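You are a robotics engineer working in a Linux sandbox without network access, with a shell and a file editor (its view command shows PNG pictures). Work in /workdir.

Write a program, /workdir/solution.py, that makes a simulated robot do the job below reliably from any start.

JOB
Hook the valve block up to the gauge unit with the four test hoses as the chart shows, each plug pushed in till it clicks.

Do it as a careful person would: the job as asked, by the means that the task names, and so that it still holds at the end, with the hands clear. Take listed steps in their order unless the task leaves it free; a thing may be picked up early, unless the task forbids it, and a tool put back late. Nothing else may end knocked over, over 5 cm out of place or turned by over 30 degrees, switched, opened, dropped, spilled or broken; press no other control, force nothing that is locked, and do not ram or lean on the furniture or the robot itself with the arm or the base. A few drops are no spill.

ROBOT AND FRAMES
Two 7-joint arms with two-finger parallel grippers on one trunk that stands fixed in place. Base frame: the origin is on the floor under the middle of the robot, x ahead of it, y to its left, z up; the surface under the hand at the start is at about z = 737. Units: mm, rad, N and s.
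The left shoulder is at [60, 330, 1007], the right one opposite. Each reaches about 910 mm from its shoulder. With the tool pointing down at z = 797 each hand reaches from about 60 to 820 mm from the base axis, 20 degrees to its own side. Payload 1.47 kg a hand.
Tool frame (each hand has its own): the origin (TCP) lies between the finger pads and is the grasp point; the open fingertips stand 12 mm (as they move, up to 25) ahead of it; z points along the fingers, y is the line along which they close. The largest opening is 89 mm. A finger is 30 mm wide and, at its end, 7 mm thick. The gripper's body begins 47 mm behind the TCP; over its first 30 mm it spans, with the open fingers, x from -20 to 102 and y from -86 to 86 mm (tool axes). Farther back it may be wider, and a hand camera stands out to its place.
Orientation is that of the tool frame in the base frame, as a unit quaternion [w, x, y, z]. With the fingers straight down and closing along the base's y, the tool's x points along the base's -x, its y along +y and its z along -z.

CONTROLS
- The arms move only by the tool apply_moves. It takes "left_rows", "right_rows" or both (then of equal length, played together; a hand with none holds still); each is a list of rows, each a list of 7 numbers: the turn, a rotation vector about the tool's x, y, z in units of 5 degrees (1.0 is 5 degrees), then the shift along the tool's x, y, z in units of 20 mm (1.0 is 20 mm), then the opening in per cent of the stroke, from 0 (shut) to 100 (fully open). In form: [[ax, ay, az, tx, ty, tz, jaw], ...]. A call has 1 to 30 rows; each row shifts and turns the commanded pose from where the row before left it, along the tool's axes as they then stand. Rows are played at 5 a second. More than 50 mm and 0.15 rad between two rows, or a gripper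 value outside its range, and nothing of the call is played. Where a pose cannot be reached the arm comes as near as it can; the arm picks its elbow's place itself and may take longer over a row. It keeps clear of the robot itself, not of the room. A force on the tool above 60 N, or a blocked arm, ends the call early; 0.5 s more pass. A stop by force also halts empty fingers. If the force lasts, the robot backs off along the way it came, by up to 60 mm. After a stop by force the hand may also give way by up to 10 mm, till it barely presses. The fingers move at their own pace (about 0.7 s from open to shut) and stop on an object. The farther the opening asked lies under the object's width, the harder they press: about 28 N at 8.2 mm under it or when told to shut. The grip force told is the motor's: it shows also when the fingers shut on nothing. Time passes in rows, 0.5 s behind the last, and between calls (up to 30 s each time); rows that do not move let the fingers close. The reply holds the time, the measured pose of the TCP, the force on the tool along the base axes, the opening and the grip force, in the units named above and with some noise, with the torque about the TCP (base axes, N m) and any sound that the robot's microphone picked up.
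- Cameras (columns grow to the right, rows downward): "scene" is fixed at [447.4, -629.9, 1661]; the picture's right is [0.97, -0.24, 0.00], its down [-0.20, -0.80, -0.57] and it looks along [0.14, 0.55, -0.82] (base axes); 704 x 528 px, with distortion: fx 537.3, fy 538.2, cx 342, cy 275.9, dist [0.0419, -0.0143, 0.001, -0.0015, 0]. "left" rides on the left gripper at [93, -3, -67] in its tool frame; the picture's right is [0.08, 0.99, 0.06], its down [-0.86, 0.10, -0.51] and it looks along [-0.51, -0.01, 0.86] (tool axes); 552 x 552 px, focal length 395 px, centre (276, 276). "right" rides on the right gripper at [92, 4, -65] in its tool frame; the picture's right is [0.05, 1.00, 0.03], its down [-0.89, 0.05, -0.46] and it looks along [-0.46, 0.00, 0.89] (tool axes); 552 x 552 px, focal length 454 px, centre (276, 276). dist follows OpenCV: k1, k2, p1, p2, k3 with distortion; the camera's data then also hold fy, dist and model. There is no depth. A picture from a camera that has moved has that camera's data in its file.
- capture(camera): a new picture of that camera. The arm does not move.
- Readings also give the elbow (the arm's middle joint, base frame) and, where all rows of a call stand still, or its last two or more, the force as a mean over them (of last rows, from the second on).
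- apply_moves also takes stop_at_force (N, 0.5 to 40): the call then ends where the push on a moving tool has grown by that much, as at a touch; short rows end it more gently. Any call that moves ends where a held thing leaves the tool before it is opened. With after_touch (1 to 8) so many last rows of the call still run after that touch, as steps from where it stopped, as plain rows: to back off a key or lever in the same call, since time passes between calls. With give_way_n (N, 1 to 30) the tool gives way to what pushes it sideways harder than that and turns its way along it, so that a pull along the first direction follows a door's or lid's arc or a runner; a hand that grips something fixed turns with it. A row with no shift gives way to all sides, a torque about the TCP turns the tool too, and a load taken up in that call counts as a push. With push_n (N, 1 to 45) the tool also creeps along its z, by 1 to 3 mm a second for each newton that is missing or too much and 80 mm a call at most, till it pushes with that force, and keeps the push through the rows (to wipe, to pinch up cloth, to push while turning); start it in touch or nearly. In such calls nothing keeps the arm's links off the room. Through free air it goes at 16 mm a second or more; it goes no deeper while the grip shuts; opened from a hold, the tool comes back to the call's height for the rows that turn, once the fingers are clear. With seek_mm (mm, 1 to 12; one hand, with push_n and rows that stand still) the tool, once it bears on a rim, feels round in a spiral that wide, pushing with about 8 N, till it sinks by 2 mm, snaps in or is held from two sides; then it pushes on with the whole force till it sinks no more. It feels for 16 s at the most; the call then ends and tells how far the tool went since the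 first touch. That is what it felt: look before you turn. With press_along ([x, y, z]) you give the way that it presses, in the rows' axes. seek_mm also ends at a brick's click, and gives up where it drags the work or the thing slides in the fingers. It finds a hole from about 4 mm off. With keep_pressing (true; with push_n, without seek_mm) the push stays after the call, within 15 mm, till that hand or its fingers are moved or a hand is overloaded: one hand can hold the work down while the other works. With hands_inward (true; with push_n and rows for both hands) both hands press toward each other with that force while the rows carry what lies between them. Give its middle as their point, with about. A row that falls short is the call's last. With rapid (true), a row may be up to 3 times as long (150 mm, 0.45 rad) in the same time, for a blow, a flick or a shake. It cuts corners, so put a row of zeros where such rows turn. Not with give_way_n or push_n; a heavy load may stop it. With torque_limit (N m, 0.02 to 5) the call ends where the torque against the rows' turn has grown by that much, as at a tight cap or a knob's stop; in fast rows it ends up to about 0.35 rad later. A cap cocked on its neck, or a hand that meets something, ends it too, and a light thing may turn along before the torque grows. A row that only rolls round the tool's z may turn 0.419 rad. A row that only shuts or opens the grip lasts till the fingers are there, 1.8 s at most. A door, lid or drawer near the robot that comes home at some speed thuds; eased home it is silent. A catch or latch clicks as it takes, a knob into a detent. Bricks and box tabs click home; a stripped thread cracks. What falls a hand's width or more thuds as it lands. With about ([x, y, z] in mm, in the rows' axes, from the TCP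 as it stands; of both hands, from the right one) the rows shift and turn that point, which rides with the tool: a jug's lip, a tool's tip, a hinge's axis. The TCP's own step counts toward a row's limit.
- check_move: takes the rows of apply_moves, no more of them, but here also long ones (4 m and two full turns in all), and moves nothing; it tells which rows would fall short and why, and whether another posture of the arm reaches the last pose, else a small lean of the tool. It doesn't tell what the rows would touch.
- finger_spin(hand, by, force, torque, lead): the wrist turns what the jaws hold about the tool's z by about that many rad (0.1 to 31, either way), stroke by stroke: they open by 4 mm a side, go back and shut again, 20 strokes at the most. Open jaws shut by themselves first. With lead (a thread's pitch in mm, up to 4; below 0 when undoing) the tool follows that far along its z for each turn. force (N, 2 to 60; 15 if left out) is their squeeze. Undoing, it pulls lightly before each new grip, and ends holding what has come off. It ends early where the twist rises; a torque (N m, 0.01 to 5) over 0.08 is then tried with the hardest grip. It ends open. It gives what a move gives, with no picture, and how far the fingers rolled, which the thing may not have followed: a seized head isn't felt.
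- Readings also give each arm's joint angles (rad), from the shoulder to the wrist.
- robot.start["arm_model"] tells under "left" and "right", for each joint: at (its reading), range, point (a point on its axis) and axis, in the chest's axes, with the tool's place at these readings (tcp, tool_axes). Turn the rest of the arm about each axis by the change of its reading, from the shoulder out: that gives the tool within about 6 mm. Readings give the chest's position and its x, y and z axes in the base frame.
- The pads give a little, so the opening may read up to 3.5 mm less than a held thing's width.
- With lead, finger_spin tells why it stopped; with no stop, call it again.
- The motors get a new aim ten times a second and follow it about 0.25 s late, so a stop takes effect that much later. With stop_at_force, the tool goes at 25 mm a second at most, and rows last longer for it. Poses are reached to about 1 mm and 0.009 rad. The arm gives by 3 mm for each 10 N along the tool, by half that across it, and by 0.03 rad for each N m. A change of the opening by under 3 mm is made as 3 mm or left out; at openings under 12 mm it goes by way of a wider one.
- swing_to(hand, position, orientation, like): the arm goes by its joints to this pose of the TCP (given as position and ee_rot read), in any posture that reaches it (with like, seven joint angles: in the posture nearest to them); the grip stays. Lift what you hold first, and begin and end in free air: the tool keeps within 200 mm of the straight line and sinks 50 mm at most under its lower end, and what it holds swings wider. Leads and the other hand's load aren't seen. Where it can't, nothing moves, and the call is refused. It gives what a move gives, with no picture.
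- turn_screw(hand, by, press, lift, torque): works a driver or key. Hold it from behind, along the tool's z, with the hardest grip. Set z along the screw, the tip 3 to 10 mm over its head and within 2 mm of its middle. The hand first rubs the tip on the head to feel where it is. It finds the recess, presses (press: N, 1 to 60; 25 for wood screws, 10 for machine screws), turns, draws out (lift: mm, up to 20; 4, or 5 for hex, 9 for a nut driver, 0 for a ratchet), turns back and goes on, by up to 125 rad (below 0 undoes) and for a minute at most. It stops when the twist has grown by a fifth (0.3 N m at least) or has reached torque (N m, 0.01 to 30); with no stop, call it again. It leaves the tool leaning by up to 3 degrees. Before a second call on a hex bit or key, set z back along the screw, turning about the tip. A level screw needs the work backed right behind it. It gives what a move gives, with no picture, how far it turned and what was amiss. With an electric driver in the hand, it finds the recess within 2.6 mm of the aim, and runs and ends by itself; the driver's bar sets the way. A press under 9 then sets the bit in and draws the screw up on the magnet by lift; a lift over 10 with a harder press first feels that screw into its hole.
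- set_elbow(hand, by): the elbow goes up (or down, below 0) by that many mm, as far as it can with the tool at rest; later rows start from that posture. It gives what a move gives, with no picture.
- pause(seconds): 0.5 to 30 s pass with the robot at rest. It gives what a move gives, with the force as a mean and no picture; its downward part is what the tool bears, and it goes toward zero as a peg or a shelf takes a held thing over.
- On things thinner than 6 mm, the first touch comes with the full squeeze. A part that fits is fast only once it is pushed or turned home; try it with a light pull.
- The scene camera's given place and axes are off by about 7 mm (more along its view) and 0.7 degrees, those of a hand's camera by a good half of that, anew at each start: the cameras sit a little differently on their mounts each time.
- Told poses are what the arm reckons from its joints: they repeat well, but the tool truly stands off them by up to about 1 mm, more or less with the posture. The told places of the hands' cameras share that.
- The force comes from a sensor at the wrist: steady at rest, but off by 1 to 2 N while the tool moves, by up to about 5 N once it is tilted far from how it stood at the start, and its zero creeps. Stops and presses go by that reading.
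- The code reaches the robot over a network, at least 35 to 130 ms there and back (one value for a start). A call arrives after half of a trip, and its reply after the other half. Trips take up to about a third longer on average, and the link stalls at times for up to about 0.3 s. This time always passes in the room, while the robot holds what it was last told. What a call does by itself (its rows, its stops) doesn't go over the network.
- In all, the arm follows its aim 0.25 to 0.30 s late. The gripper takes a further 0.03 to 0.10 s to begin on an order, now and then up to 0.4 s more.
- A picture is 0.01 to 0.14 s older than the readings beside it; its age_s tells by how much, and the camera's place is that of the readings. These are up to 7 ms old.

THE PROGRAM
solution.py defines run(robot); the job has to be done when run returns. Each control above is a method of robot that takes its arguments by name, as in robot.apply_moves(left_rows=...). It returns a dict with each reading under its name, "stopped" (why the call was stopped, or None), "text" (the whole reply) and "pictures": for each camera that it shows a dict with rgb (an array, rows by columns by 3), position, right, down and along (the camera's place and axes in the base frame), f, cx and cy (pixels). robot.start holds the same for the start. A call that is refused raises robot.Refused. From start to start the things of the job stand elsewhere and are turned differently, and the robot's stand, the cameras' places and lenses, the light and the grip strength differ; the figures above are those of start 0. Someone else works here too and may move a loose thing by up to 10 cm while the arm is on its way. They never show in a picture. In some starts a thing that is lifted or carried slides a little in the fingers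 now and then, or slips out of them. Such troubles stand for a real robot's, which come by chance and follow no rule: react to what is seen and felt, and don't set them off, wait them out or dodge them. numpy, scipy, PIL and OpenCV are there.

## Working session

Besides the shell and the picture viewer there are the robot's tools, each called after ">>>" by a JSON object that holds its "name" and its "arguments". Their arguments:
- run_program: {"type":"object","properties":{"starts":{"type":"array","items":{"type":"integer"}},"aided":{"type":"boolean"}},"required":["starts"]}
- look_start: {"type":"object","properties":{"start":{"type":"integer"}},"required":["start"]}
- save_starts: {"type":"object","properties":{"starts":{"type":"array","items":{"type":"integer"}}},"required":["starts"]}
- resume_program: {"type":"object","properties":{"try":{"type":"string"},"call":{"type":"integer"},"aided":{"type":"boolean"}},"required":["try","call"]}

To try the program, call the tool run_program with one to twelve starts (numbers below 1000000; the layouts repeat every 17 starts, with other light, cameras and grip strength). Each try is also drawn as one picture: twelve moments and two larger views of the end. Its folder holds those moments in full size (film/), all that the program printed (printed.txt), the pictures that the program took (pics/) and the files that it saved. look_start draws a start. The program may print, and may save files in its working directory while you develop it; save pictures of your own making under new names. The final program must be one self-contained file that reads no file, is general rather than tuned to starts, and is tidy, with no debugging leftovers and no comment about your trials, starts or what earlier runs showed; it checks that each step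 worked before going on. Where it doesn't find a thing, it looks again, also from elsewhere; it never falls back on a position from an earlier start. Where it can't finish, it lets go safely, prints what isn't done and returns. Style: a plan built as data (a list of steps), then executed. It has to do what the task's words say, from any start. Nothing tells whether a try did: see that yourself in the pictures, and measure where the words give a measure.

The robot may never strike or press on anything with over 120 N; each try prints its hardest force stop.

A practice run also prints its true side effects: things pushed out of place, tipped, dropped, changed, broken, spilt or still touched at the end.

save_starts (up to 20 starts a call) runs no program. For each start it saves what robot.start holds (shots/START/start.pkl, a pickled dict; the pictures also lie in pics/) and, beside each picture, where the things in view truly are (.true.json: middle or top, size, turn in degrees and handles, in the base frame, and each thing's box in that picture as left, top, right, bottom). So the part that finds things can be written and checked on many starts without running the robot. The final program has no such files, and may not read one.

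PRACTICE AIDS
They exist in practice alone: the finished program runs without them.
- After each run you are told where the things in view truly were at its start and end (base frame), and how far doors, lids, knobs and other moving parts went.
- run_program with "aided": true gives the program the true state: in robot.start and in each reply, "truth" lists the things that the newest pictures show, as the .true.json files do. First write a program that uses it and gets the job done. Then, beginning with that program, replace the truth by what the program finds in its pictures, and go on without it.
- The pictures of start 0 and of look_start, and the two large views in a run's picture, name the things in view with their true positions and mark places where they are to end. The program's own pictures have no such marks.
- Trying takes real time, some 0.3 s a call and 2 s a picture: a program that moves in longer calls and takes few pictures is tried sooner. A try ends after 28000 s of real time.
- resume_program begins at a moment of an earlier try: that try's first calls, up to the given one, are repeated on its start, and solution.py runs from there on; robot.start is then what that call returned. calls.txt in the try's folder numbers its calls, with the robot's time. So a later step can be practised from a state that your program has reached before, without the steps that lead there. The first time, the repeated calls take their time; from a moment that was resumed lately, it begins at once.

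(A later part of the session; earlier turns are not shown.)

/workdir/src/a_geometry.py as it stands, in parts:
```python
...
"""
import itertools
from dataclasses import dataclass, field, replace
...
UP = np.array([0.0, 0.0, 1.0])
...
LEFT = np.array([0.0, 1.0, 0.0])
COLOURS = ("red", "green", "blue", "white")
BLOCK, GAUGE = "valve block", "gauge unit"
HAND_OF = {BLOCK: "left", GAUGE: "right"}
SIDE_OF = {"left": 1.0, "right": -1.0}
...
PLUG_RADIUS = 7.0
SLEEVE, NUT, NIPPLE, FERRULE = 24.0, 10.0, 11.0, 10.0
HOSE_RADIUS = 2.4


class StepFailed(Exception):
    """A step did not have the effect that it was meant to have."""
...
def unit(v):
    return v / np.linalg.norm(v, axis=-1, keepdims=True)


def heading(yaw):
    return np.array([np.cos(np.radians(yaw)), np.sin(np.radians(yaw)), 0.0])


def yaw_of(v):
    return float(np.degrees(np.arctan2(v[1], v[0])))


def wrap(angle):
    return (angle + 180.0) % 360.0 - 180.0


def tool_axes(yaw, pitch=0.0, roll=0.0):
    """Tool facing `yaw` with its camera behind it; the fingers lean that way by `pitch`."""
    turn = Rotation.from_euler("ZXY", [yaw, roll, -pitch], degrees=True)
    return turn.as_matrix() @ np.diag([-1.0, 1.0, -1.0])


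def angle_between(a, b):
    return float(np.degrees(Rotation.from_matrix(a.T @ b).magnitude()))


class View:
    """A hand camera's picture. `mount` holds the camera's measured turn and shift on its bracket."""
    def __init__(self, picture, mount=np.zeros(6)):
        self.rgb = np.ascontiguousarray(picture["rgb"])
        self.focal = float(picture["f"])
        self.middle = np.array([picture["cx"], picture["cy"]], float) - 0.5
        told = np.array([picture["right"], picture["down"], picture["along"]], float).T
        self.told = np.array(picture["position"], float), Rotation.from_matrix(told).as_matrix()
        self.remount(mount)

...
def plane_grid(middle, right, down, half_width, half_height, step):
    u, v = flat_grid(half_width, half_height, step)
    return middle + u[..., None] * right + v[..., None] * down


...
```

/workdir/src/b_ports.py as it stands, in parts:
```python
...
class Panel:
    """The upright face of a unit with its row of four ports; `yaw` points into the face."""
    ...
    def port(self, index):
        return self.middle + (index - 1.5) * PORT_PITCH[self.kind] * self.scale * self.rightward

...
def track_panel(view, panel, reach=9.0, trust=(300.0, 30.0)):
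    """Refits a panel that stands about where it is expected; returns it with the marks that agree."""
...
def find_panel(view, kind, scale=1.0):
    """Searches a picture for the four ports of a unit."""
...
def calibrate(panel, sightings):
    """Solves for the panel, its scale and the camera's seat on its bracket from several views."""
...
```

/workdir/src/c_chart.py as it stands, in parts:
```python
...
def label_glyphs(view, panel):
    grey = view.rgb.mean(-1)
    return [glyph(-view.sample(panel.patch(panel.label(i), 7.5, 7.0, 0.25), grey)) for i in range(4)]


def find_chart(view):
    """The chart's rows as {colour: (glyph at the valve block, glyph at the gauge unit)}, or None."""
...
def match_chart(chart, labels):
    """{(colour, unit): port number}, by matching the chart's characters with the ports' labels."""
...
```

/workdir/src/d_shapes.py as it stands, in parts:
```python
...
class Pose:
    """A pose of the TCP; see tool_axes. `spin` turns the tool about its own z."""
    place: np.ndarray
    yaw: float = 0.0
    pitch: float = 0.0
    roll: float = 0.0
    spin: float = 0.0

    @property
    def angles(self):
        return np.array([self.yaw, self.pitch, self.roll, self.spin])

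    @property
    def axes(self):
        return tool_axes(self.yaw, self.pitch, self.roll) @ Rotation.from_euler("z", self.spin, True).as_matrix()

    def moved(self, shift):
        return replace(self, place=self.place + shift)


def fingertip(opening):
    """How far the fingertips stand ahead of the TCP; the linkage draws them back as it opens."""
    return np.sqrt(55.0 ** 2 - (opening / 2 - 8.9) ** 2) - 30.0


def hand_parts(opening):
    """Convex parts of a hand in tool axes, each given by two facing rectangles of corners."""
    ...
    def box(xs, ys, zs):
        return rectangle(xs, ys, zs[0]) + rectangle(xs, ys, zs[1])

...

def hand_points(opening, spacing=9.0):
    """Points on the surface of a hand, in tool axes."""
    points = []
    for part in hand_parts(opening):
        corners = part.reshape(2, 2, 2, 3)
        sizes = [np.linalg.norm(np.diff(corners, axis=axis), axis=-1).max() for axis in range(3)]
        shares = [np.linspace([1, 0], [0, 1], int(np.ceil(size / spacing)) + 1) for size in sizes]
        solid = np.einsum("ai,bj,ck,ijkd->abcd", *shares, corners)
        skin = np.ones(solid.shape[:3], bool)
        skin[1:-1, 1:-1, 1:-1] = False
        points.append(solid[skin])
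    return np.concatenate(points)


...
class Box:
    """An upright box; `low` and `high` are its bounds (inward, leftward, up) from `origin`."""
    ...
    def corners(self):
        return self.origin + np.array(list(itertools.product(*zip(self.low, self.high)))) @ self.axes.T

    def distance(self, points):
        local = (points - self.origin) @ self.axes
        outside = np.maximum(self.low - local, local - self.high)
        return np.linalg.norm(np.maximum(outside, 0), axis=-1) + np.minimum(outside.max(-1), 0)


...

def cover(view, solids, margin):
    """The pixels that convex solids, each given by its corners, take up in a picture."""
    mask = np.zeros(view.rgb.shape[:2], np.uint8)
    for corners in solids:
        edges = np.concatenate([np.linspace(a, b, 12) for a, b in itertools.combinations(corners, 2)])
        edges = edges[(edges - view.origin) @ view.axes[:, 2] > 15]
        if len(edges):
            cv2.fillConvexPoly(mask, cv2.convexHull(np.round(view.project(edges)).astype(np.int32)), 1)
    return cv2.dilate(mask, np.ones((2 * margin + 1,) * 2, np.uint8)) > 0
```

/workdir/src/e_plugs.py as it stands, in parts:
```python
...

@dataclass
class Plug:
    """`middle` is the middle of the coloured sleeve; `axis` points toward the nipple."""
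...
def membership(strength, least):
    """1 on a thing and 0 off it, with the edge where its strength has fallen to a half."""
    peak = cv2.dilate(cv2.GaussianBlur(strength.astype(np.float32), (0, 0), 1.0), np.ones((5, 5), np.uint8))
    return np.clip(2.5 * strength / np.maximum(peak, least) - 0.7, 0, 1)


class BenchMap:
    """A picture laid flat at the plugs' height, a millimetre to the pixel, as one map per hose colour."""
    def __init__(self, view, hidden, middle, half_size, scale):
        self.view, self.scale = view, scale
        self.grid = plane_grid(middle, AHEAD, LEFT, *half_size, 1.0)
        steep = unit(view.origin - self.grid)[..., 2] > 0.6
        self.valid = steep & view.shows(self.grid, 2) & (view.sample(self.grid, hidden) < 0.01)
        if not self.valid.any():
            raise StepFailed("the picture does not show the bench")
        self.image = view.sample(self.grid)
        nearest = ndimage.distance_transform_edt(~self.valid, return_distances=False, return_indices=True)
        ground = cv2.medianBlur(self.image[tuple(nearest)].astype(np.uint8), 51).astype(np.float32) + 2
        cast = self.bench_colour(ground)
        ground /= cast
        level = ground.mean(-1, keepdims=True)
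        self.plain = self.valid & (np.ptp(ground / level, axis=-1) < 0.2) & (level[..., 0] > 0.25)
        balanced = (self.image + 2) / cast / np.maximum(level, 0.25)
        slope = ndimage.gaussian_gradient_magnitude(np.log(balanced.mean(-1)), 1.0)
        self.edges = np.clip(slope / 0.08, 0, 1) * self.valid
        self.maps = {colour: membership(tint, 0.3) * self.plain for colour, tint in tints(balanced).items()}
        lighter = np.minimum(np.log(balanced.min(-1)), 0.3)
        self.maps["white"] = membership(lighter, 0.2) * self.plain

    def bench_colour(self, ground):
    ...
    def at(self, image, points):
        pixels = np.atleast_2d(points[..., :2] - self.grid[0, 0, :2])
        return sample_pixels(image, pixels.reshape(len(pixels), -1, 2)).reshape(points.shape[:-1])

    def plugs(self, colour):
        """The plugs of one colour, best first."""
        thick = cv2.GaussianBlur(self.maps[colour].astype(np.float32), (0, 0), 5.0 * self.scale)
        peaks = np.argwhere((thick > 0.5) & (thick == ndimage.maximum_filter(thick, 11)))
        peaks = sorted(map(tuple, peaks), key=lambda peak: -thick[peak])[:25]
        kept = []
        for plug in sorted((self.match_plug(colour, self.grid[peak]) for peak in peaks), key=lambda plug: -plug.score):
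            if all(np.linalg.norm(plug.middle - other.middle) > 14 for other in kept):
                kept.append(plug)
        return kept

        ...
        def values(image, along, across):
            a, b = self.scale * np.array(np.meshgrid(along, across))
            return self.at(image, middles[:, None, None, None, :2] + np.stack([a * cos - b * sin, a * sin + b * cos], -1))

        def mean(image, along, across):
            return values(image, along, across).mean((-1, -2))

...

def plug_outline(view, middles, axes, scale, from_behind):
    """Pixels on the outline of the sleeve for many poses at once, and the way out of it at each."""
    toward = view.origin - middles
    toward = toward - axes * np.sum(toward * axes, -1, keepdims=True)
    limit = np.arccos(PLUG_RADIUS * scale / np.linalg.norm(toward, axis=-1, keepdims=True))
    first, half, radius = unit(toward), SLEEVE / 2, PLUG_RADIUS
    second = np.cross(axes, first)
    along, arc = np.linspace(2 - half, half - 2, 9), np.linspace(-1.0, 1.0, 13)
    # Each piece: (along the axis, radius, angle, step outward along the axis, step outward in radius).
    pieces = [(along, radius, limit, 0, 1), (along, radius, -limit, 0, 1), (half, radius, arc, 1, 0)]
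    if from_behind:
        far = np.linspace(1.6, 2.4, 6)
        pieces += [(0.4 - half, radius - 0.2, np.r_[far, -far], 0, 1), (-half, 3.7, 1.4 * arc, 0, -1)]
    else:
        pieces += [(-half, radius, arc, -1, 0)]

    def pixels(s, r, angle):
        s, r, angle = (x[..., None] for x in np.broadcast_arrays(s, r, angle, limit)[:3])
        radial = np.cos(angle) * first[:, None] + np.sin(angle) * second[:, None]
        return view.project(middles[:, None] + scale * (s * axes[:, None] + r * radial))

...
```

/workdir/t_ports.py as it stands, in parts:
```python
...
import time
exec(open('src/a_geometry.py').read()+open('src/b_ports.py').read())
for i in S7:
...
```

View /workdir/v/a.png

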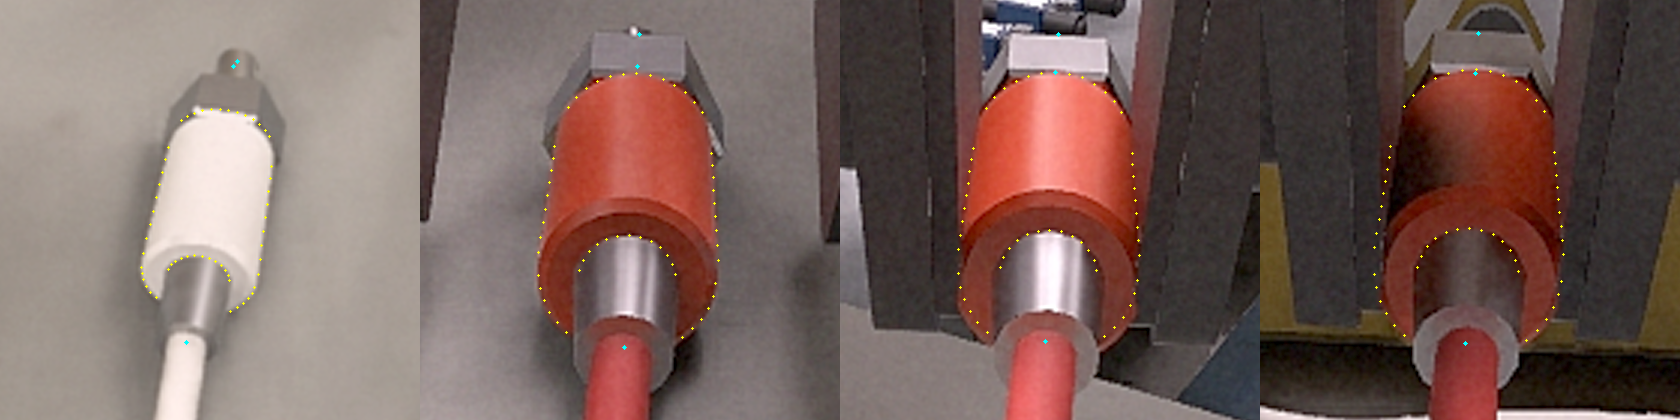

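```bash
cd /workdir
python3 - <<'EOF'
s=open('src/d_shapes.py').read()
s=s.replace('''"""A pose of the TCP; see tool_axes. `spin` turns the tool about its own z."""''','''"""A pose of the TCP; see tool_axes for its angles."""''').replace('''    spin: float = 0.0
''','').replace(", self.roll, self.spin])",", self.roll])").replace(''' @ Rotation.from_euler("z", self.spin, True).as_matrix()''','')
s=s.replace('''def fingertip(opening):''','''def poses_along(path, step, turn):
    """The poses after the first along a path, at most `step` mm and `turn` degrees apart."""
    poses = []
    for a, b in zip(path, path[1:]):
        count = max(1, np.ceil(np.linalg.norm(b.place - a.place) / step), np.ceil(np.abs(b.angles - a.angles).sum() / turn))
        poses += [Pose(a.place + share * (b.place - a.place), *(a.angles + share * (b.angles - a.angles)))
                  for share in np.arange(1, count + 1) / count]
    return poses


def fingertip(opening):''')
s=s.replace("def hand_points(","@functools.lru_cache(maxsize=None)\ndef hand_points(")
s=s.replace('''def cover(view''','''def clearance(boxes, poses, opening):
    """The least distance between the boxes and a hand at any of the poses."""
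    points = np.concatenate([pose.place + hand_points(round(opening)) @ pose.axes.T for pose in poses])
    return min(box.distance(points).min() for box in boxes)


def cover(view''')
open('src/d_shapes.py','w').write(s)
s=open('src/a_geometry.py').read()
s=s.replace("import itertools","import functools\nimport itertools").replace("HOSE_RADIUS = 2.4\n","HOSE_RADIUS, HOSE_LENGTH = 2.4, 510.0\n\nSTROKE = 88.7\n")
open('src/a_geometry.py','w').write(s)
s=open('src/e_plugs.py').read()
s=s.replace("(-half, 3.7, 1.4 * arc, 0, -1)","(-half, 4.0, 1.6 * arc, 0, -1)").replace("(0.4 - half, radius - 0.2,","(0.8 - half, radius,")
s=s.replace('''        self.maps["white"] = membership(lighter, 0.2) * self.plain
''','''        sharp = cv2.dilate(self.edges, np.ones((15, 15), np.uint8)) > 0.45
        self.maps["white"] = membership(lighter, 0.2) * self.plain * sharp
''')
s=s.replace('''

def plug_outline''','''
    def trace(self, colour, start, way):
        """Follows a hose from `start` along `way`, also under others, in steps of 5 mm."""
        share = cv2.GaussianBlur(self.maps[colour].astype(np.float32), (0, 0), 1.2)
        bends, ahead = np.arange(-40.0, 41.0, 4.0), np.array([4.0, 7.0, 10.0, 14.0, 18.0])
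        points, yaw, seen = [start], yaw_of(way), 1
        while len(points) - seen < 6 and len(points) < HOSE_LENGTH * self.scale / 5:
            probes = points[-1] + np.array([heading(yaw + bend) for bend in bends])[:, None] * ahead[:, None]
            yaw += bends[np.argmax(self.at(share, probes).mean(-1) - 0.002 * np.abs(bends))]
            points.append(points[-1] + 5 * heading(yaw))
            if self.at(share, points[-1]) > 0.35:
                seen = len(points)
        return np.array(points[:seen])

    def stroke(self, points, width):
        """The mask of a line through the points."""
        pixels = np.round(np.array(points)[:, :2] - self.grid[0, 0, :2]).astype(np.int32)
        return cv2.polylines(np.zeros(self.valid.shape, np.uint8), [pixels], False, 1, round(width)) > 0

    def clutter(self, plug=None, hose=()):
        """The mask of all hoses and plugs but for one plug and a stretch of its hose."""
        def body(of, extra):
            ends = [of.middle + reach * self.scale * of.axis for reach in (-16, 27)]
            return self.stroke(ends, 2 * PLUG_RADIUS * self.scale + extra)

        taken = np.max(list(self.maps.values()), axis=0) > 0.6
        taken = cv2.morphologyEx(taken.astype(np.uint8), cv2.MORPH_OPEN, np.ones((2, 2), np.uint8)) > 0
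        for colour in COLOURS:
            for other in self.plugs(colour):
                taken |= body(other, 0) & (other.score > SURE_PLUG)
        if plug is not None:
            taken &= ~body(plug, 5)
        if len(hose) > 1:
            taken &= ~self.stroke(hose, 9)
        return taken

    def right_edge(self, left_limit):
        """The bench's right edge as (point, yaw): the first long step into the dark, or None."""
        light = np.where(self.valid, np.log(self.image.mean(-1) + 8), np.nan).astype(np.float32)
        middle, yaws = self.grid.mean((0, 1)), np.arange(-6.0, 6.1, 1.0)
        lines = np.array([heading(yaw) for yaw in yaws])[:, None] * np.arange(-160.0, 161.0, 8.0)[:, None]
        best = None
        for y in np.arange(left_limit, self.grid[0, 0, 1] + 6, -2.0):
            point = np.array([middle[0], y, middle[2]])
            steps = self.at(light, point + lines + 4 * LEFT) - self.at(light, point + lines - 4 * LEFT)
            votes = np.sum(np.nan_to_num(steps) > 0.25, axis=1)
            if votes.max() > (best[0] if best else 16):
                best = votes.max(), point, yaws[np.argmax(votes)]
            if best and best[1][1] - y > 12:
                break
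        return best and best[1:]


def plug_outline''')
s=s.replace('''@dataclass
class Plug:''','''SURE_PLUG, LIKELY_PLUG = 0.84, 0.62


@dataclass
class Plug:''')
s=s.replace("self.view, self.scale = view, scale\n","self.view, self.scale, self.found = view, scale, {}\n")
s=s.replace('''        """The plugs of one colour, best first."""
''','''        """The plugs of one colour, best first."""
        if colour in self.found:
            return self.found[colour]
''').replace('''        kept = []
        for plug in sorted((self.match''','''        kept = self.found[colour] = []
        for plug in sorted((self.match''')
open('src/e_plugs.py','w').write(s)
EOF
cat > src/f_arm.py <<'EOF'
# ---------------------------------------------------------------- arms

class Arm:
    """One arm with its hand camera. `pose` is the pose that it was last told to take."""

    def __init__(self, robot, name):
        self.robot, self.name, self.side = robot, name, SIDE_OF[name]
        self.reading = robot.start
        self.pose = self.measured()
        self.opening = STROKE
        self.mount = np.zeros(6)
        self.rest_posture = None
        view = View(robot.start["pictures"][name])
        self.eye = (view.origin - self.pose.place) @ self.pose.axes
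        self.gaze = view.axes[:, 2] @ self.pose.axes
        shoulder = np.array(robot.start["arm_model"][name]["point"][0])
        self.shoulder = robot.start["chest position"] + shoulder @ np.array(robot.start["chest axes"])

    def read(self, what):
        return np.array(self.reading[f"{self.name}_{what}"], float)

    def wrist_yaw(self, yaw):
        """The same direction, counted the way round that this wrist can turn."""
        return self.side * ((self.side * yaw + 55.0) % 360.0 - 55.0)

    def measured(self):
        axes = Rotation.from_quat(np.roll(self.read("ee_rot"), -1)).as_matrix()
        yaw, roll, pitch = Rotation.from_matrix(axes @ tool_axes(0)).as_euler("ZXY", degrees=True)
        return Pose(self.read("position"), self.wrist_yaw(yaw), -pitch, roll)

    def rows(self, path, step, turn=8.0):
        poses = [self.pose] + poses_along([self.pose, *path], step, turn)
        return [[*map(float, Rotation.from_matrix(a.axes.T @ b.axes).as_rotvec(degrees=True) / 5),
                 *map(float, (b.place - a.place) @ a.axes / 20), float(100 * self.opening / STROKE)]
                for a, b in zip(poses, poses[1:])]

    def play(self, rows, **options):
        """Plays rows and returns why they were stopped, or None."""
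        for first in range(0, len(rows), 30):
            self.reading = self.robot.apply_moves(**{f"{self.name}_rows": rows[first:first + 30]}, **options)
            if self.reading["stopped"]:
                self.pose = self.measured()
                return self.reading["stopped"]
        return None

    def move(self, *path, step=40.0, **options):
        rows = self.rows(path, step)
        self.pose = path[-1]
        return self.play(rows, **options)

    def go(self, *path, step=40.0):
        """Moves through free air and comes to rest."""
        stopped = self.move(*path, path[-1], step=step)
        if stopped and self.opening > 0 and np.linalg.norm(self.read("force")) < 8 and "left the tool" in stopped:
            stopped = self.move(*path, path[-1], step=step)
        now = self.measured()
        if np.linalg.norm(now.place - path[-1].place) > 6 or angle_between(now.axes, path[-1].axes) > 3:
            self.pose = now
            raise StepFailed(f"the {self.name} hand fell short of its aim ({stopped})")

    def shift(self, by, step=2.0, **options):
        return self.move(self.pose.moved(by), step=step, **options)

    def settle_at(self, pose):
        """Goes to a pose and takes out what the play of the joints leaves over."""
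        self.go(pose, step=15.0)
        for _ in range(2):
            miss = pose.place - self.read("position")
            if np.linalg.norm(miss) > 0.6:
                self.shift(miss)

    def grip(self, opening):
        self.opening = opening
        self.move(self.pose, self.pose, self.pose)
        return float(self.read("width"))

    def slack(self, pose):
        """How much farther the arm could stretch at a pose."""
        tool = pose.axes[:, 2]
        span = pose.place - 247.0 * tool - self.shoulder
        return 648.0 - np.hypot(span @ tool, np.linalg.norm(np.cross(span, tool)) - 76.0)

    def can_follow(self, *path):
        rows = self.rows(path, 120.0, 30.0)[:30]
        return "would fall short:" not in self.robot.check_move(**{f"{self.name}_rows": rows})["text"]

    def viewpoint(self, target, distance, yaw, pitch, roll=0.0):
        """The pose from which the camera looks at a target; yaw and roll count toward this arm's side."""
        pose = Pose(target, self.side * yaw, pitch, self.side * roll)
        pose = pose.moved(-pose.axes @ (self.eye + distance * self.gaze))
        while self.slack(pose) < 25:
            pose = pose.moved(10 * unit((self.shoulder - pose.place) * [1, 1, 0]))
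        return pose

    def look(self):
        """A picture, with the mask of the hand's own fingers as `fingers`."""
        view = View(self.robot.capture(camera=self.name)["pictures"][self.name], self.mount)
        now = self.measured()
        view.fingers = cover(view, now.place + hand_parts(float(self.read("width")))[:-2] @ now.axes.T, 6)
        return view

    def rest(self, pose):
        """Goes to its resting pose, in the posture that it first had there."""
        self.move(pose)
        posture = self.read("joint angles")
        if self.rest_posture is None:
            self.rest_posture = posture
        if np.abs(posture - self.rest_posture).max() > 0.5 or np.linalg.norm(self.read("position") - pose.place) > 6:
            orientation = np.roll(Rotation.from_matrix(pose.axes).as_quat(), 1)
            self.reading = self.robot.swing_to(hand=self.name, position=pose.place.tolist(),
                                               orientation=orientation.tolist(), like=self.rest_posture.tolist())
            self.pose = self.measured()


EOF
cat > src/g_grips.py <<'EOF'
# ---------------------------------------------------------------- grips

PLUG_PITCH = 14.0


@dataclass
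class Grip:
    """A way to take a plug or its hose. Only a `direct` grip serves to push the plug in."""
    pose: Pose
    opening: float
    point: np.ndarray
    behind: float
    direct: bool
    cost: float

    @property
    def on_hose(self):
        return self.behind > SLEEVE

    def above(self, height):
        return self.pose.moved(height * unit(UP - tool_axes(self.pose.yaw, 0, self.pose.roll)[:, 2]))


def pinch_pose(point, height, yaw, pitch, roll, opening, overlap=None):
    """The pose with the fingers on either side of a point and their lowest corner `height` below it."""
    corner = np.array([15.0 if pitch >= 0 else -15.0, 0.0, fingertip(opening)])
    if overlap is None:
        overlap = np.sign(corner[0]) * min(15.0, 0.5 * height / max(np.tan(np.radians(abs(pitch))), 0.01))
    depth = (height - (opening / 2 + 7) * abs(np.sin(np.radians(roll)))) / np.cos(np.radians(roll))
    place = point - overlap * heading(yaw) + depth * tool_axes(yaw, 0, roll)[:, 2]
    return Pose(place - tool_axes(yaw, pitch, roll) @ corner, yaw, pitch, roll)


def plug_grips(arm, plug, bench, scale):
    """Grips on a plug: the direct ones, and others that only serve to lay it somewhere better."""
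    radius, yaw = PLUG_RADIUS * scale, yaw_of(plug.axis)
    height = np.clip(plug.middle[2] - bench, radius, radius + 4)
    for spare, tightness in ((13.0, 0.0), (6.5, 8.0)):
        opening = 2 * radius + spare
        if -35 < arm.side * arm.wrist_yaw(yaw) < 215:
            pose = pinch_pose(plug.middle, height, arm.wrist_yaw(yaw), PLUG_PITCH, 0, opening, 36.5 - 22 * scale)
            yield Grip(pose, opening, plug.middle, 0.0, True, tightness)
    for behind, flip, skew, pitch, roll in itertools.product(
            (0.0, 8.0, -16.0), (0, 180), (0, -20, 20, -40, 40), (0, 14, -14, 28), (0, -10, 10, -18, 18, -25, 25)):
        point = plug.middle - behind * scale * plug.axis
        opening = 2 * radius + 8 + 24 * abs(np.sin(np.radians(skew)))
        if (opening / 2 + 7) * abs(np.sin(np.radians(roll))) < radius + 1.5:
            pose = pinch_pose(point, height, arm.wrist_yaw(yaw + flip + skew), pitch, roll, opening)
            cost = 45 + 0.6 * abs(behind) + 0.02 * flip + 0.8 * abs(skew) + 0.3 * abs(pitch) + 0.07 * roll ** 2
            yield Grip(pose, opening, point, behind, False, cost)


def hose_grips(arm, hose, first, bench, scale):
    """Grips along a traced hose that begins `first` mm behind its plug, to pull the plug into the open."""
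    for number in range(2, len(hose) - 2, 3):
        point = np.append(hose[number, :2], bench + HOSE_RADIUS * scale)
        yaw, behind = yaw_of(hose[number - 2] - hose[number + 2]), first + 5.0 * number
        for flip, pitch in itertools.product((0, 180), (0, 12)):
            pose = pinch_pose(point, HOSE_RADIUS * scale, arm.wrist_yaw(yaw + flip), pitch, 0, 18.0)
            yield Grip(pose, 18.0, point, behind, False, 85 + 0.15 * behind + 0.02 * flip + pitch)


def crowding(grip, bench_map, clutter):
    """The area of other hoses that lies under or between the fingers."""
    tips = grip.pose.place + grip.pose.axes[:, 2] * fingertip(grip.opening)
    patch = plane_grid(tips, heading(grip.pose.yaw), heading(grip.pose.yaw + 90), 16, grip.opening / 2 + 8, 2.0)
    return 4.0 * bench_map.at(clutter, patch).sum()


def dragged(end, start, goal, length):
    """Where the end of a hose comes to lie when a point `length` from it is pulled from start to goal."""
    for point in np.linspace(start, goal, 16):
        gap = np.linalg.norm(end - point)
        if gap > length:
            end = point + (end - point) * length / gap
    return end


def burial(panel, port, point):
    """How likely the hose from a port is to come to lie over a point on the bench (0 to 1)."""
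    offset = point - panel.port(port)
    depth = max(-offset @ panel.inward, 0.0)
    return float(np.exp(-0.5 * (offset @ panel.rightward / (28 + 0.2 * depth)) ** 2 - (depth / 220) ** 2))


EOF
cat > src/h_job.py <<'EOF'
# ---------------------------------------------------------------- the workplace

class Workplace:
    """What has been seen of the bench, and the moves that keep clear of what stands on it."""

    def __init__(self, robot):
        self.robot = robot
        self.arms = {kind: Arm(robot, HAND_OF[kind]) for kind in (BLOCK, GAUGE)}
        self.start_height = min(arm.pose.place[2] for arm in self.arms.values())
        self.panels, self.labels, self.wiring, self.loose = {}, {}, {}, {}
        self.seated = set()
        self.edge = None

    @property
    def scale(self):
        return float(np.mean([panel.scale for panel in self.panels.values()])) if self.panels else 1.0

    @property
    def bench(self):
        return float(np.mean([panel.bench for panel in self.panels.values()]))

    def unit_boxes(self):
        """The two units and the plugs that sit in them."""
        boxes = [box for panel in self.panels.values() for box in unit_boxes(panel)]
        for colour, kind in self.seated:
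            panel = self.panels[kind]
            boxes.append(Box(panel.port(self.wiring[colour, kind]), panel.yaw,
                             self.scale * np.array([-45, -8, -8]), self.scale * np.array([0, 8, 8])))
        return boxes

    def obstacles(self):
        """The units, the chart behind them and the furniture beyond the bench's right edge."""
        back = max(panel.middle[0] for panel in self.panels.values()) + 125
        boxes = [Box(np.array([back, 0, self.bench]), 0.0, np.array([0, -500, 0]), np.array([200, 300, 500]))]
        if self.edge:
            boxes.append(Box(*self.edge, np.array([-500, -500, 0]), np.array([500, -8, 165])))
        return self.unit_boxes() + boxes

    def clear(self, path, opening, margin=8.0):
        return clearance(self.obstacles(), poses_along(path, 15.0, 8.0), opening) > margin

    def raised(self, pose):
        """The pose lifted until all of the hand is above the units."""
        lowest = (pose.place + hand_points(30) @ pose.axes.T)[:, 2].min()
        return pose.moved(UP * max(0.0, self.bench + 190 - lowest)) if self.panels else pose

    def route(self, arm, goal):
        """A way for the empty hand: straight if that is clear, else over everything."""
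        if self.clear([arm.pose, goal], arm.opening, 15.0):
            return [goal]
        return [self.raised(arm.pose), self.raised(goal), goal]

    def travel(self, arm, goal):
        arm.go(*self.route(arm, goal))

    def park(self, arm):
        rest = Pose(np.array([420.0, arm.shoulder[1], self.start_height]), 90.0 * arm.side)
        if np.linalg.norm(arm.pose.place - rest.place) > 5:
            arm.move(self.raised(arm.pose))
            arm.opening = STROKE
            arm.rest(rest)

    def call(self, kind):
        """The arm that serves a unit, with the other one out of its way."""
        self.park(self.arms[GAUGE if kind == BLOCK else BLOCK])
        return self.arms[kind]

    def search_unit(self, kind):
        """Looks along the bench until it sees all four ports of a unit."""
        arm = self.call(kind)
        for x, y, pitch in ((460, 150, 30), (440, 270, 30), (440, 30, 30), (380, 150, 35), (500, 200, 25)):
            arm.go(Pose(np.array([x, y * arm.side, arm.shoulder[2] - 45.0]), 4.0 * arm.side, pitch))
            view = arm.look()
            panel = find_panel(view, kind, self.scale)
            if panel:
                return view, panel
        raise StepFailed(f"the {kind} was not found")

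    def measure_unit(self, kind):
        """Measures a unit from several sides, which also tells how the camera sits on its hand."""
        arm = self.arms[kind]
        view, panel = self.search_unit(kind)
        sightings = [(view, track_panel(view, panel)[1])]
        self.labels[kind] = label_glyphs(view, panel)
        for distance, *angles in ((250, 12, 30, 0), (290, 40, 28, 0), (300, 70, 5, -42), (290, 15, 6, 0), (390, 20, 18, 0)):
            arm.go(arm.viewpoint(panel.middle + 20 * UP, distance, *angles))
            view = arm.look()
            tracked, seen = track_panel(view, panel, 20.0)
            if len(seen) >= 6:
                sightings.append((view, seen))
                panel = tracked
        panel, mount, error = calibrate(panel, sightings)
        if len(sightings) < 4 or error > 2.0:
            raise StepFailed(f"the views of the {kind} do not agree")
        self.panels[kind], arm.mount = panel, mount

    def read_chart(self):
        arm = self.call(GAUGE)
        middle = np.mean([panel.middle for panel in self.panels.values()], axis=0)
        for back, aside, up, pitch in ((200, -20, 315, 50), (230, -70, 350, 45), (230, 40, 330, 52), (170, -20, 290, 55)):
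            self.travel(arm, Pose(middle + [-back, aside, up], -4.0, pitch))
            chart = find_chart(arm.look())
            self.wiring = chart and match_chart(chart, self.labels)
            if self.wiring:
                return
        raise StepFailed("the chart could not be read")

    def bench_map(self, arm, middle, half_size):
        view = arm.look()
        hidden = view.fingers | cover(view, [box.corners() for box in self.unit_boxes()], 1)
        return BenchMap(view, hidden, np.append(middle[:2], self.bench + PLUG_RADIUS * self.scale), half_size, self.scale)

    def overview(self, arm, middle, distance=470.0, pitch=-20.0):
        """The map of the bench about a point, seen from high above."""
        middle = np.append(middle[:2], self.bench)
        goal = self.raised(arm.viewpoint(middle, distance, 90.0, pitch))
        if arm.opening < STROKE:
            arm.go(self.raised(arm.pose))
            arm.opening = STROKE
        self.travel(arm, goal)
        return self.bench_map(arm, middle, (0.66 * distance,) * 2)

    def overviews(self, kind):
        """Maps of a unit's side of the bench, from one place after another."""
        arm = self.call(kind)
        for back, outward, pitch in ((160, 80, -20), (70, 130, -12), (320, 60, -20), (150, -100, -24), (240, 170, -12)):
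            yield self.overview(arm, self.panels[kind].middle + [-back, outward * arm.side, 0], pitch=pitch)

    def survey_hoses(self, kind):
        """Notes where the loose plugs on a unit's side lie, and where the bench ends."""
        wanted = {(colour, kind) for colour in COLOURS} - self.seated
        for bench_map in itertools.islice(self.overviews(kind), 3):
            if kind == GAUGE and not self.edge:
                self.edge = bench_map.right_edge(self.panels[GAUGE].port(3)[1] - 60)
            for key in sorted(wanted):
                plugs = self.own_plugs(bench_map, *key, SURE_PLUG)
                if plugs:
                    self.loose[key] = plugs[0]
                    wanted.remove(key)
            if not wanted and (self.edge or kind == BLOCK):
                return

    def other_end(self, colour, kind):
        """Where the hose's other plug sits or was last seen, or None."""
        other = GAUGE if kind == BLOCK else BLOCK
        if (colour, other) in self.seated:
            return self.panels[other].port(self.wiring[colour, other]) - 22 * self.panels[other].inward
        return self.loose[colour, other].middle if (colour, other) in self.loose else None

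    def own_plugs(self, bench_map, colour, kind, least):
        """The plugs in a map that may be the end of a hose that belongs to a unit, likeliest first."""
        side = self.arms[kind].side
        sure = [plug for each in COLOURS for plug in bench_map.plugs(each) if plug.score > SURE_PLUG]
        plugs = [plug for plug in bench_map.plugs(colour) if plug.score > SURE_PLUG
                 or plug.score > least and all(np.linalg.norm(plug.middle - other.middle) > 25 for other in sure)]
        other = GAUGE if kind == BLOCK else BLOCK
        if (colour, other) in self.seated:
            return plugs
        if len(plugs) > 1 and plugs[1].score > SURE_PLUG:
            self.loose[colour, other], own = sorted(plugs[:2], key=lambda plug: side * plug.middle[1])
            return [own]
        border = (self.panels[BLOCK].port(3)[1] + self.panels[GAUGE].port(0)[1]) / 2
        end = self.other_end(colour, kind)
        return [plug for plug in plugs if (side * (plug.middle[1] - border) > 0 if end is None
                                           else np.linalg.norm(plug.middle - end) > 60)]

    def examine(self, arm, guess):
        """Looks at a plug from close above; returns it with the map, or None where it is no plug."""
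        bench_map = self.overview(arm, guess.middle, 300.0, -24.0)
        for plug in bench_map.plugs(guess.colour):
            if plug.score > LIKELY_PLUG and np.linalg.norm(plug.middle - guess.middle) < (130 if plug.score > SURE_PLUG else 15):
                fitted = fit_plug([bench_map.view], plug, self.scale, (2, 2, 1.5, 5, 2))
                if plug.score > SURE_PLUG or fitted.score > 0.7:
                    return fitted, bench_map
        return None


# ---------------------------------------------------------------- handling

class Job(Workplace):
    """The steps of the job."""

    def __init__(self, robot):
        super().__init__(robot)
        self.tried = []

    def choose_grip(self, arm, grips, bench_map, clutter):
        """The cheapest grip that keeps the hand off the units and that the arm can reach."""
        def cost(grip):
            repeats = sum(np.linalg.norm(grip.point - old.point) < 12 and angle_between(grip.pose.axes, old.pose.axes) < 12
                          for old in self.tried)
            return grip.cost + 0.6 * crowding(grip, bench_map, clutter) + 30 * repeats

        boxes, checks, clutter = self.obstacles(), 0, clutter.astype(np.float32)
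        for grip in sorted(grips, key=cost):
            way = [grip.above(height) for height in (0, 25, 50, 80)]
            if arm.slack(grip.pose) < 12 or arm.side * grip.pose.yaw < -35 or clearance(boxes, way, grip.opening) < 3:
                continue
            top = self.raised(way[-1])
            if not self.clear([way[-1], top], grip.opening, 3.0):
                continue
            if arm.can_follow(top, way[-1], grip.pose):
                return grip
            checks += 1
            if checks == 12:
                break
        raise StepFailed("there is no room to take the plug")

    def find_grip(self, colour, kind):
        """Finds a loose plug and a grip on it; where no plug shows, a grip on its hose."""
        arm, maps = self.arms[kind], []
        for overview in self.overviews(kind):
            maps.append(overview)
            for guess in self.own_plugs(overview, colour, kind, SURE_PLUG if len(maps) == 1 else LIKELY_PLUG)[:2]:
                seen = self.examine(arm, guess)
                if seen:
                    plug, bench_map = seen
                    self.loose[colour, kind] = plug
                    tail = (SLEEVE / 2 + FERRULE) * self.scale
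                    hose = bench_map.trace(colour, plug.middle - tail * plug.axis, -plug.axis)
                    grips = [*plug_grips(arm, plug, self.bench, self.scale), *hose_grips(arm, hose, tail, self.bench, self.scale)]
                    return plug, self.choose_grip(arm, grips, bench_map, bench_map.clutter(plug, hose)), bench_map, maps[0]
        raise StepFailed(f"no loose {colour} plug was found")

    def take(self, arm, plug, grip, bench_map):
        """Closes the fingers on a grip, after a last look at whether the plug still lies there."""
        arm.opening = grip.opening
        arm.go(self.raised(grip.above(80)), grip.above(80), grip.above(30))
        if not grip.on_hose:
            now = fit_plug([bench_map.view, arm.look()], plug, self.scale, (1.5, 1.5, 2.5, 3, 4))
            if now.score < 0.6:
                arm.go(grip.above(80))
                self.tried.append(grip)
                raise StepFailed("the plug no longer lies where it was seen")
            grip = replace(grip, pose=grip.pose.moved((now.middle - plug.middle) * [1, 1, 0]))
            plug = now
        self.tried.append(grip)
        arm.move(grip.above(6), step=5.0, stop_at_force=5.0) or arm.move(grip.above(-5), step=1.5, stop_at_force=3.5)
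        short = arm.read("position")[2] - grip.pose.place[2]
        size = 2 * self.scale * (HOSE_RADIUS if grip.on_hose else PLUG_RADIUS)
        if short > 7 or not max(size - 3.5, 0.8) < arm.grip(0.0) < size + 3.5:
            self.let_go(arm, grip)
            raise StepFailed("the fingers did not close on it")
        now = arm.measured()
        middle, axis = (plug.middle - now.place) @ now.axes, plug.axis @ now.axes
        return Plug(plug.colour, middle * [1, 0, 1], unit(axis * [1, 0, 1]))

    def let_go(self, arm, grip):
        arm.grip(grip.opening)
        arm.go(replace(grip, pose=arm.pose).above(80), step=20.0)

    def carry(self, arm, goal):
        """Carries what is held low over the bench, turning it where there is room."""
        front = min(panel.middle[0] for panel in self.panels.values()) - 190
        start, ways = arm.pose, []
        for share in (0.5, 0.0, 1.0):
            via = start.place + share * (goal.place - start.place)
            via[0] = min(via[0], front)
            before, after = replace(start, place=via), replace(goal, place=via)
            ways += [[after, goal], [before, goal], [before, after, goal]]
        ways = [[goal], *ways, [self.raised(start), self.raised(goal), goal]]
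        margin = min(8.0, clearance(self.obstacles(), [start, goal], 15) - 1)
        for way in ways:
            if self.clear([start, *way], 15, margin):
                return arm.go(*way, step=20.0)
        raise StepFailed("there is no clear way to carry the plug")

    def free_place(self, arm, key, plug, grip, overview):
        """The hand's pose for laying a plug down in the open, turned so that it can be taken well."""
        panel, boxes, anchor = self.panels[key[1]], self.obstacles(), self.other_end(*key)
        hose = overview.trace(plug.colour, plug.middle - 22 * plug.axis, -plug.axis)
        room = ndimage.distance_transform_edt(overview.plain & ~overview.clutter(plug, hose[:30])).astype(np.float32)
        spare = HOSE_LENGTH * self.scale - max(grip.behind, 0) - 50
        places = []
        for back, outward, facing in itertools.product(range(90, 351, 20), range(-80, 201, 20), (40, 65, 90, 115, 140)):
            spot = np.append(panel.middle[:2] + [-back, arm.side * outward], grip.point[2])
            turn = 0.0 if grip.on_hose else wrap(arm.side * facing - yaw_of(plug.axis))
            end = dragged(plug.middle, grip.point, spot, grip.behind) if grip.on_hose else spot
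            if not -15 < arm.side * (grip.pose.yaw + turn) < 295 or (key[1] == BLOCK and outward > 140):
                continue
            body = end + np.outer([-15, 0, 15], heading(yaw_of(plug.axis) + turn))
            cost = (4 * max(0, 32 - overview.at(room, body).min()) + 2 * max(0, 20 - overview.at(room, spot))
                    + 2 * max(0, 100 - min(box.distance(end) for box in boxes))
                    + 0.15 * np.linalg.norm(spot - grip.point) + 0.2 * abs(turn) + 2 * max(0, 30 - np.linalg.norm(end - plug.middle)))
            if anchor is not None:
                cost += 1.5 * max(0, np.linalg.norm(spot - anchor) - spare)
            places.append((cost, spot, grip.pose.yaw + turn))
        for _, spot, yaw in sorted(places, key=lambda place: place[0]):
            pose = pinch_pose(spot, spot[2] - self.bench, yaw, grip.pose.pitch, 0, grip.opening)
            if arm.slack(pose) > 20 and clearance(boxes, [pose, pose.moved(50 * UP), pose.moved(100 * UP)], grip.opening) > 15:
                return pose
        raise StepFailed("there is no free place for the plug")

    def lay_down(self, arm, pose, grip):
        self.carry(arm, pose.moved(UP * (30 if grip.on_hose else 45)))
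        arm.move(pose.moved(15 * UP), step=15.0)
        arm.move(pose.moved(-6 * UP), step=3.0, stop_at_force=3.5)
        self.let_go(arm, replace(grip, opening=30.0))

    def in_hand(self, arm, view, held):
        """Measures the held plug anew, in the tool's axes."""
        now = arm.measured()
        guess = Plug(held.colour, now.place + now.axes @ held.middle, now.axes @ held.axis)
        plug = fit_plug([view], guess, self.scale, (0.5, 1.0, 0.8, 2, 3))
        if plug.score < 0.6:
            plug = fit_plug([view], guess, self.scale, (3, 1.0, 3, 2, 10))
        return Plug(held.colour, (plug.middle - now.place) @ now.axes, plug.axis @ now.axes, plug.score)

    def port_pose(self, kind, port, held, gap):
        """The pose that lines the held plug up with a port, its tip `gap` mm in front of it."""
        panel = self.panels[kind]
        pitch = np.degrees(np.arctan2(held.axis[2], -held.axis[0]))
        pose = Pose(panel.port(port) - gap * panel.inward, panel.yaw - np.degrees(held.axis[1]), pitch)
        return pose.moved(-pose.axes @ (held.middle + (SLEEVE / 2 + NUT + NIPPLE) * self.scale * held.axis))

    def sits_well(self, kind, port, held):
        """Whether the plug, held like this, can be pushed home without the hand meeting the unit."""
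        home = self.port_pose(kind, port, held, -NIPPLE * self.scale)
        firm = held.middle[2] < fingertip(15) - 0.5 and held.middle[0] > -10
        return held.score > 0.45 and firm and 6 < home.pitch < 26 and clearance(unit_boxes(self.panels[kind]), [home], 15) > 2.5

    def steady_gauge(self, port, busy):
        """Presses the left hand's fingertips on top of the gauge unit, as near to the port as it can."""
        arm, panel = self.arms[BLOCK], self.panels[GAUGE]
        other = cKDTree(np.concatenate([pose.place + hand_points(30) @ pose.axes.T for pose in busy]))
        options = []
        for aside, depth, yaw, lean in itertools.product(range(-20, 141, 20), (18, 40, 66), range(95, 160, 10), (35, 45, 55, 62)):
            spot = panel.middle + self.scale * (depth * panel.inward - aside * panel.rightward + 100 * UP)
            pose = Pose(spot, yaw, -lean)
            pose = pose.moved(-pose.axes @ [-15, 0, fingertip(0)])
            if arm.slack(pose) > 18:
                gap = other.query(pose.place + hand_points(0)[::4] @ pose.axes.T, distance_upper_bound=70)[0].min()
                options.append((min(gap, 70) - 0.15 * abs((spot - panel.port(port)) @ panel.rightward) - 0.1 * lean, pose))
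        arm.opening = 0.0
        for _, pose in sorted(options, key=lambda option: -option[0])[:8]:
            way = [self.raised(pose.moved(-70 * pose.axes[:, 2])), pose.moved(12 * UP)]
            if arm.can_follow(*way, pose):
                arm.go(*way)
                if arm.shift(-22 * UP, step=3.0, stop_at_force=5.0):
                    arm.move(*[arm.pose] * 8, push_n=32.0, keep_pressing=True, press_along=(-UP @ pose.axes).tolist())
                    arm.pose = arm.measured()
                return way[::-1]
        return []

    def enter_port(self, arm, kind, port, held):
        """Feels the nipple into the port's mouth."""
        panel = self.panels[kind]
        mouth = self.port_pose(kind, port, held, 0.0)
        for right, up in ((0, 0), (0, -1.8), (0, 1.8), (1.8, 0), (-1.8, 0), (0, -3.6), (0, 3.6)):
            arm.settle_at(mouth.moved(right * panel.rightward + up * UP - 5 * panel.inward))
            arm.shift((5 + NIPPLE * self.scale) * panel.inward, stop_at_force=9.0)
            if clicked(arm) or (arm.read("position") - mouth.place) @ panel.inward > 4:
                return mouth
            arm.shift(-6 * panel.inward)
        raise StepFailed("the plug did not enter the port")

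    def push_home(self, arm, inward, mouth):
        """Pushes until the plug clicks, then tries it with a light pull."""
        def push():
            return -float(arm.read("force") @ inward)

        def depth():
            return float((arm.read("position") - mouth.place) @ inward)

        def relax():
            for _ in range(4):
                if abs(push()) > 2:
                    arm.shift(-push() / STIFFNESS * inward, step=3.0)

        heard = clicked(arm)
        for advance in (9, 3, 3, 3, 3, 3, 3, 3):
            if heard or push() > 42 or depth() > NIPPLE * self.scale + 14:
                break
            arm.shift(advance * inward)
            heard = clicked(arm)
        relax()
        home = depth()
        arm.shift(-3.0 * inward)
        holds = home - depth() < 2 and push() < -2
        relax()
        return heard, holds

    def insert(self, arm, colour, kind, port, held):
        """Plugs in what is held. Returns False, with the plug still in hand, if it has to be taken anew."""
        panel = self.panels[kind]
        aside = 22.0 if port < 2 else -22.0
        self.carry(arm, self.port_pose(kind, port, held, 60.0).moved(35 * UP + aside * panel.rightward))
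        view = arm.look()
        held = self.in_hand(arm, view, held)
        panel, seen = track_panel(view, panel, 12.0, (3.0, 1.0) if kind == GAUGE else (1.0, 0.1))
        if len(seen) < 2 or not self.sits_well(kind, port, held):
            return False
        self.panels[kind] = panel
        ready = self.port_pose(kind, port, held, 14.0)
        arm.go(ready.moved(20 * UP), ready, step=15.0)
        way_back = self.steady_gauge(port, [ready, ready.moved(28 * panel.inward)]) if kind == GAUGE else []
        try:
            held = self.in_hand(arm, arm.look(), held)
            heard, holds = self.push_home(arm, panel.inward, self.enter_port(arm, kind, port, held))
            if heard:
                self.seated.add((colour, kind))
                arm.grip(30.0)
                arm.go(arm.pose.moved(25 * UP - 8 * panel.inward), arm.pose.moved(70 * UP - 50 * panel.inward), step=20.0)
            else:
                arm.shift(-30 * panel.inward, stop_at_force=12.0)
            return heard
        finally:
            if way_back:
                self.arms[BLOCK].move(*way_back)
                self.park(self.arms[BLOCK])

    def connect(self, colour, kind, port):
        """Brings one end of a hose to its port, laying it down first where it can't be taken well."""
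        arm = self.arms[kind]
        self.tried = []
        for _ in range(7):
            try:
                plug, grip, bench_map, overview = self.find_grip(colour, kind)
                held = self.take(arm, plug, grip, bench_map)
                arm.go(replace(grip, pose=arm.pose).above(30 if grip.on_hose else 70), step=15.0)
                if grip.direct and self.insert(arm, colour, kind, port, held):
                    return
                self.lay_down(arm, self.free_place(arm, (colour, kind), plug, grip, overview), grip)
            except StepFailed as failure:
                print(f"{colour} hose, {kind}: {failure}")
                self.let_go_safely(arm)
        raise StepFailed("it did not go in")

    def let_go_safely(self, arm):
        if arm.opening == 0:
            if arm.read("width") > 1:
                arm.shift(UP * (self.bench + 25 - arm.pose.place[2]), step=5.0, stop_at_force=4.0)
            arm.grip(30.0)
        self.park(arm)


def clicked(arm):
    return any(sound in str(arm.reading.get("heard", "")) for sound in ("snap", "click"))


STIFFNESS = 2.6


# ---------------------------------------------------------------- plan

def plan_connections(job):
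    """The connections still to be made, in an order that lays few hoses over plugs yet to be taken."""
    steps = []
    for kind in (BLOCK, GAUGE):
        def buried(order):
            return sum(burial(job.panels[kind], job.wiring[first, kind], job.loose[later, kind].middle)
                       for first, later in itertools.combinations(order, 2) if (later, kind) in job.loose)

        colours = [colour for colour in COLOURS if (colour, kind) not in job.seated]
        steps += [("connect", colour, kind, job.wiring[colour, kind]) for colour in min(itertools.permutations(colours), key=buried)]
    return steps


def execute(job, plan):
    for action, *arguments in plan:
        try:
            getattr(job, action)(*arguments)
        except StepFailed as failure:
            print(action, *arguments, "failed:", failure)


SURVEY = [("measure_unit", BLOCK), ("measure_unit", GAUGE), ("read_chart",), ("survey_hoses", GAUGE), ("survey_hoses", BLOCK)]


def run(robot):
    job = Job(robot)
    execute(job, SURVEY)
    execute(job, plan_connections(job))
    for arm in job.arms.values():
        job.park(arm)
    print("seated", len(job.seated))
EOF
cat > src/z_debug.py <<'EOF'


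# ---- development wrapper
import pickle, time, traceback
np.set_printoptions(suppress=True, precision=1, linewidth=200)
_LOG = []; _TR = open("trace.txt", "w"); _N = [0, 0.0]
def _t(*a):
    print(*a, file=_TR); _TR.flush()
def _fmt(x):
    if isinstance(x, Plug): return f"Plug({x.colour} {x.middle} ax{np.round(x.axis*100)} s{x.score:.2f})"
    if isinstance(x, Pose): return f"Pose({x.place} {x.angles})"
    if isinstance(x, Grip): return f"Grip({_fmt(x.pose)} w{x.opening:.0f} b{x.behind:.0f} {'DIRECT' if x.direct else 'RELAY'} c{x.cost:.0f})"
    if isinstance(x, Panel): return f"Panel({x.middle} y{x.yaw:.1f} s{x.scale:.3f})"
    if isinstance(x, (View, BenchMap, Workplace)): return f"#{getattr(getattr(x,'view',x),'n','')}"
    if isinstance(x, Arm): return x.name
    if isinstance(x, dict): return str(list(x))[:60]
    if isinstance(x, (tuple, list)): return "(" + " ".join(_fmt(y) for y in x[:5]) + ")"
    if isinstance(x, float): return f"{x:.2f}"
    return str(x)[:70]
def _wrap(owner, name, args=False):
    f = owner[name] if isinstance(owner, dict) else getattr(owner, name, None)
    if f is None: return
    def g(*a, **k):
        if args: _t(f"[{_N[0]}] >> {name}", _fmt(a))
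        try: r = f(*a, **k)
        except Exception as e:
            _t(f"[{_N[0]}] !! {name}", repr(e)[:200]); raise
        if r is not None: _t(f"[{_N[0]}] == {name}", _fmt(r))
        return r
    if isinstance(owner, dict): owner[name] = g
    else: setattr(owner, name, g)
for _n in ("calibrate",): _wrap(globals(), _n)
for _n in ("examine", "choose_grip", "take", "in_hand", "sits_well", "free_place", "steady_gauge", "enter_port", "push_home", "insert", "sight_port", "is_seated", "recheck_unit"): _wrap(Job, _n)
for _n in ("connect", "lay_down", "bring_out", "inspect", "free_hose"): _wrap(Job, _n, True)
_wrap(BenchMap, "right_edge")
_look = Arm.look
def _look2(self):
    v = _look(self); v.n = _N[0]; _LOG.append(dict(n=_N[0], hand=self.name, mount=self.mount.copy(), pic=self.robot.pic, reading={k: x for k, x in self.reading.items() if k not in ("pictures", "truth")}, truth=self.robot.truth)); return v
Arm.look = _look2
_FITS = []; _fit = fit_plug
def fit_plug(views, guess, scale, spread):
    r = _fit(views, guess, scale, spread); _FITS.append(([v.n for v in views], vars(guess), scale, spread, vars(r))); return r
class _Proxy:
    def __init__(s, r): s._r = r; s.start = r.start; s.Refused = r.Refused
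    def __getattr__(s, name):
        def call(**k):
            r = getattr(s._r, name)(**k); _N[0] += 1
            if name == "capture":
                s.pic = r["pictures"][k["camera"]]; s.truth = r.get("truth"); _t(f"  {_N[0]} pic {k['camera']}")
            elif name == "check_move": _t(f"  {_N[0]} check", r["text"][:150])
            else:
                h = k.get("hand") or ("left" if "left_rows" in k else "right"); _N[1] = r["time_s"]
                odd = [l[:110] for l in r["text"].split("\n") if not l.startswith(("left_", "right_", "chest", "time_s")) and "joints allow" not in l]
                _t(f"  {_N[0]} t{r['time_s']:.0f} {name[:5]} {h[0]} n{len(k.get(h + '_rows', []))} {r[h + '_position']} F{r[h + '_force']} w{r[h + '_width']} q{np.array(r[h + '_joint angles'])}", *odd)
            return r
        return call
_JOB = []; _init = Job.__init__
def _init2(self, robot): _init(self, robot); _JOB.append(self)
Job.__init__ = _init2
_run = run
def run(robot):
    t = time.time(); p = _Proxy(robot)
    try: _run(p)
    except Exception: print(traceback.format_exc()[-600:])
    j = _JOB[0]
    for e in _LOG: e["pic"] = dict(e["pic"], rgb=cv2.imencode(".png", e["pic"]["rgb"])[1])
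    pickle.dump(dict(log=_LOG, fits=_FITS, panels={k: vars(v) for k, v in j.panels.items()}, edge=j.edge), open("log.pkl", "wb"))
    print(f"real {time.time() - t:.0f}s cpu {time.process_time():.0f}s")
EOF
cat > build.sh <<'EOF'
#!/bin/bash
cd /workdir
if [ "$1" = final ]; then cat src/[a-y]_*.py > solution.py; else cat src/[a-y]_*.py $1 src/z_debug.py > solution.py; fi
python3 -m py_compile solution.py
EOF
chmod +x build.sh; ./build.sh
```

```text
(no output)
```

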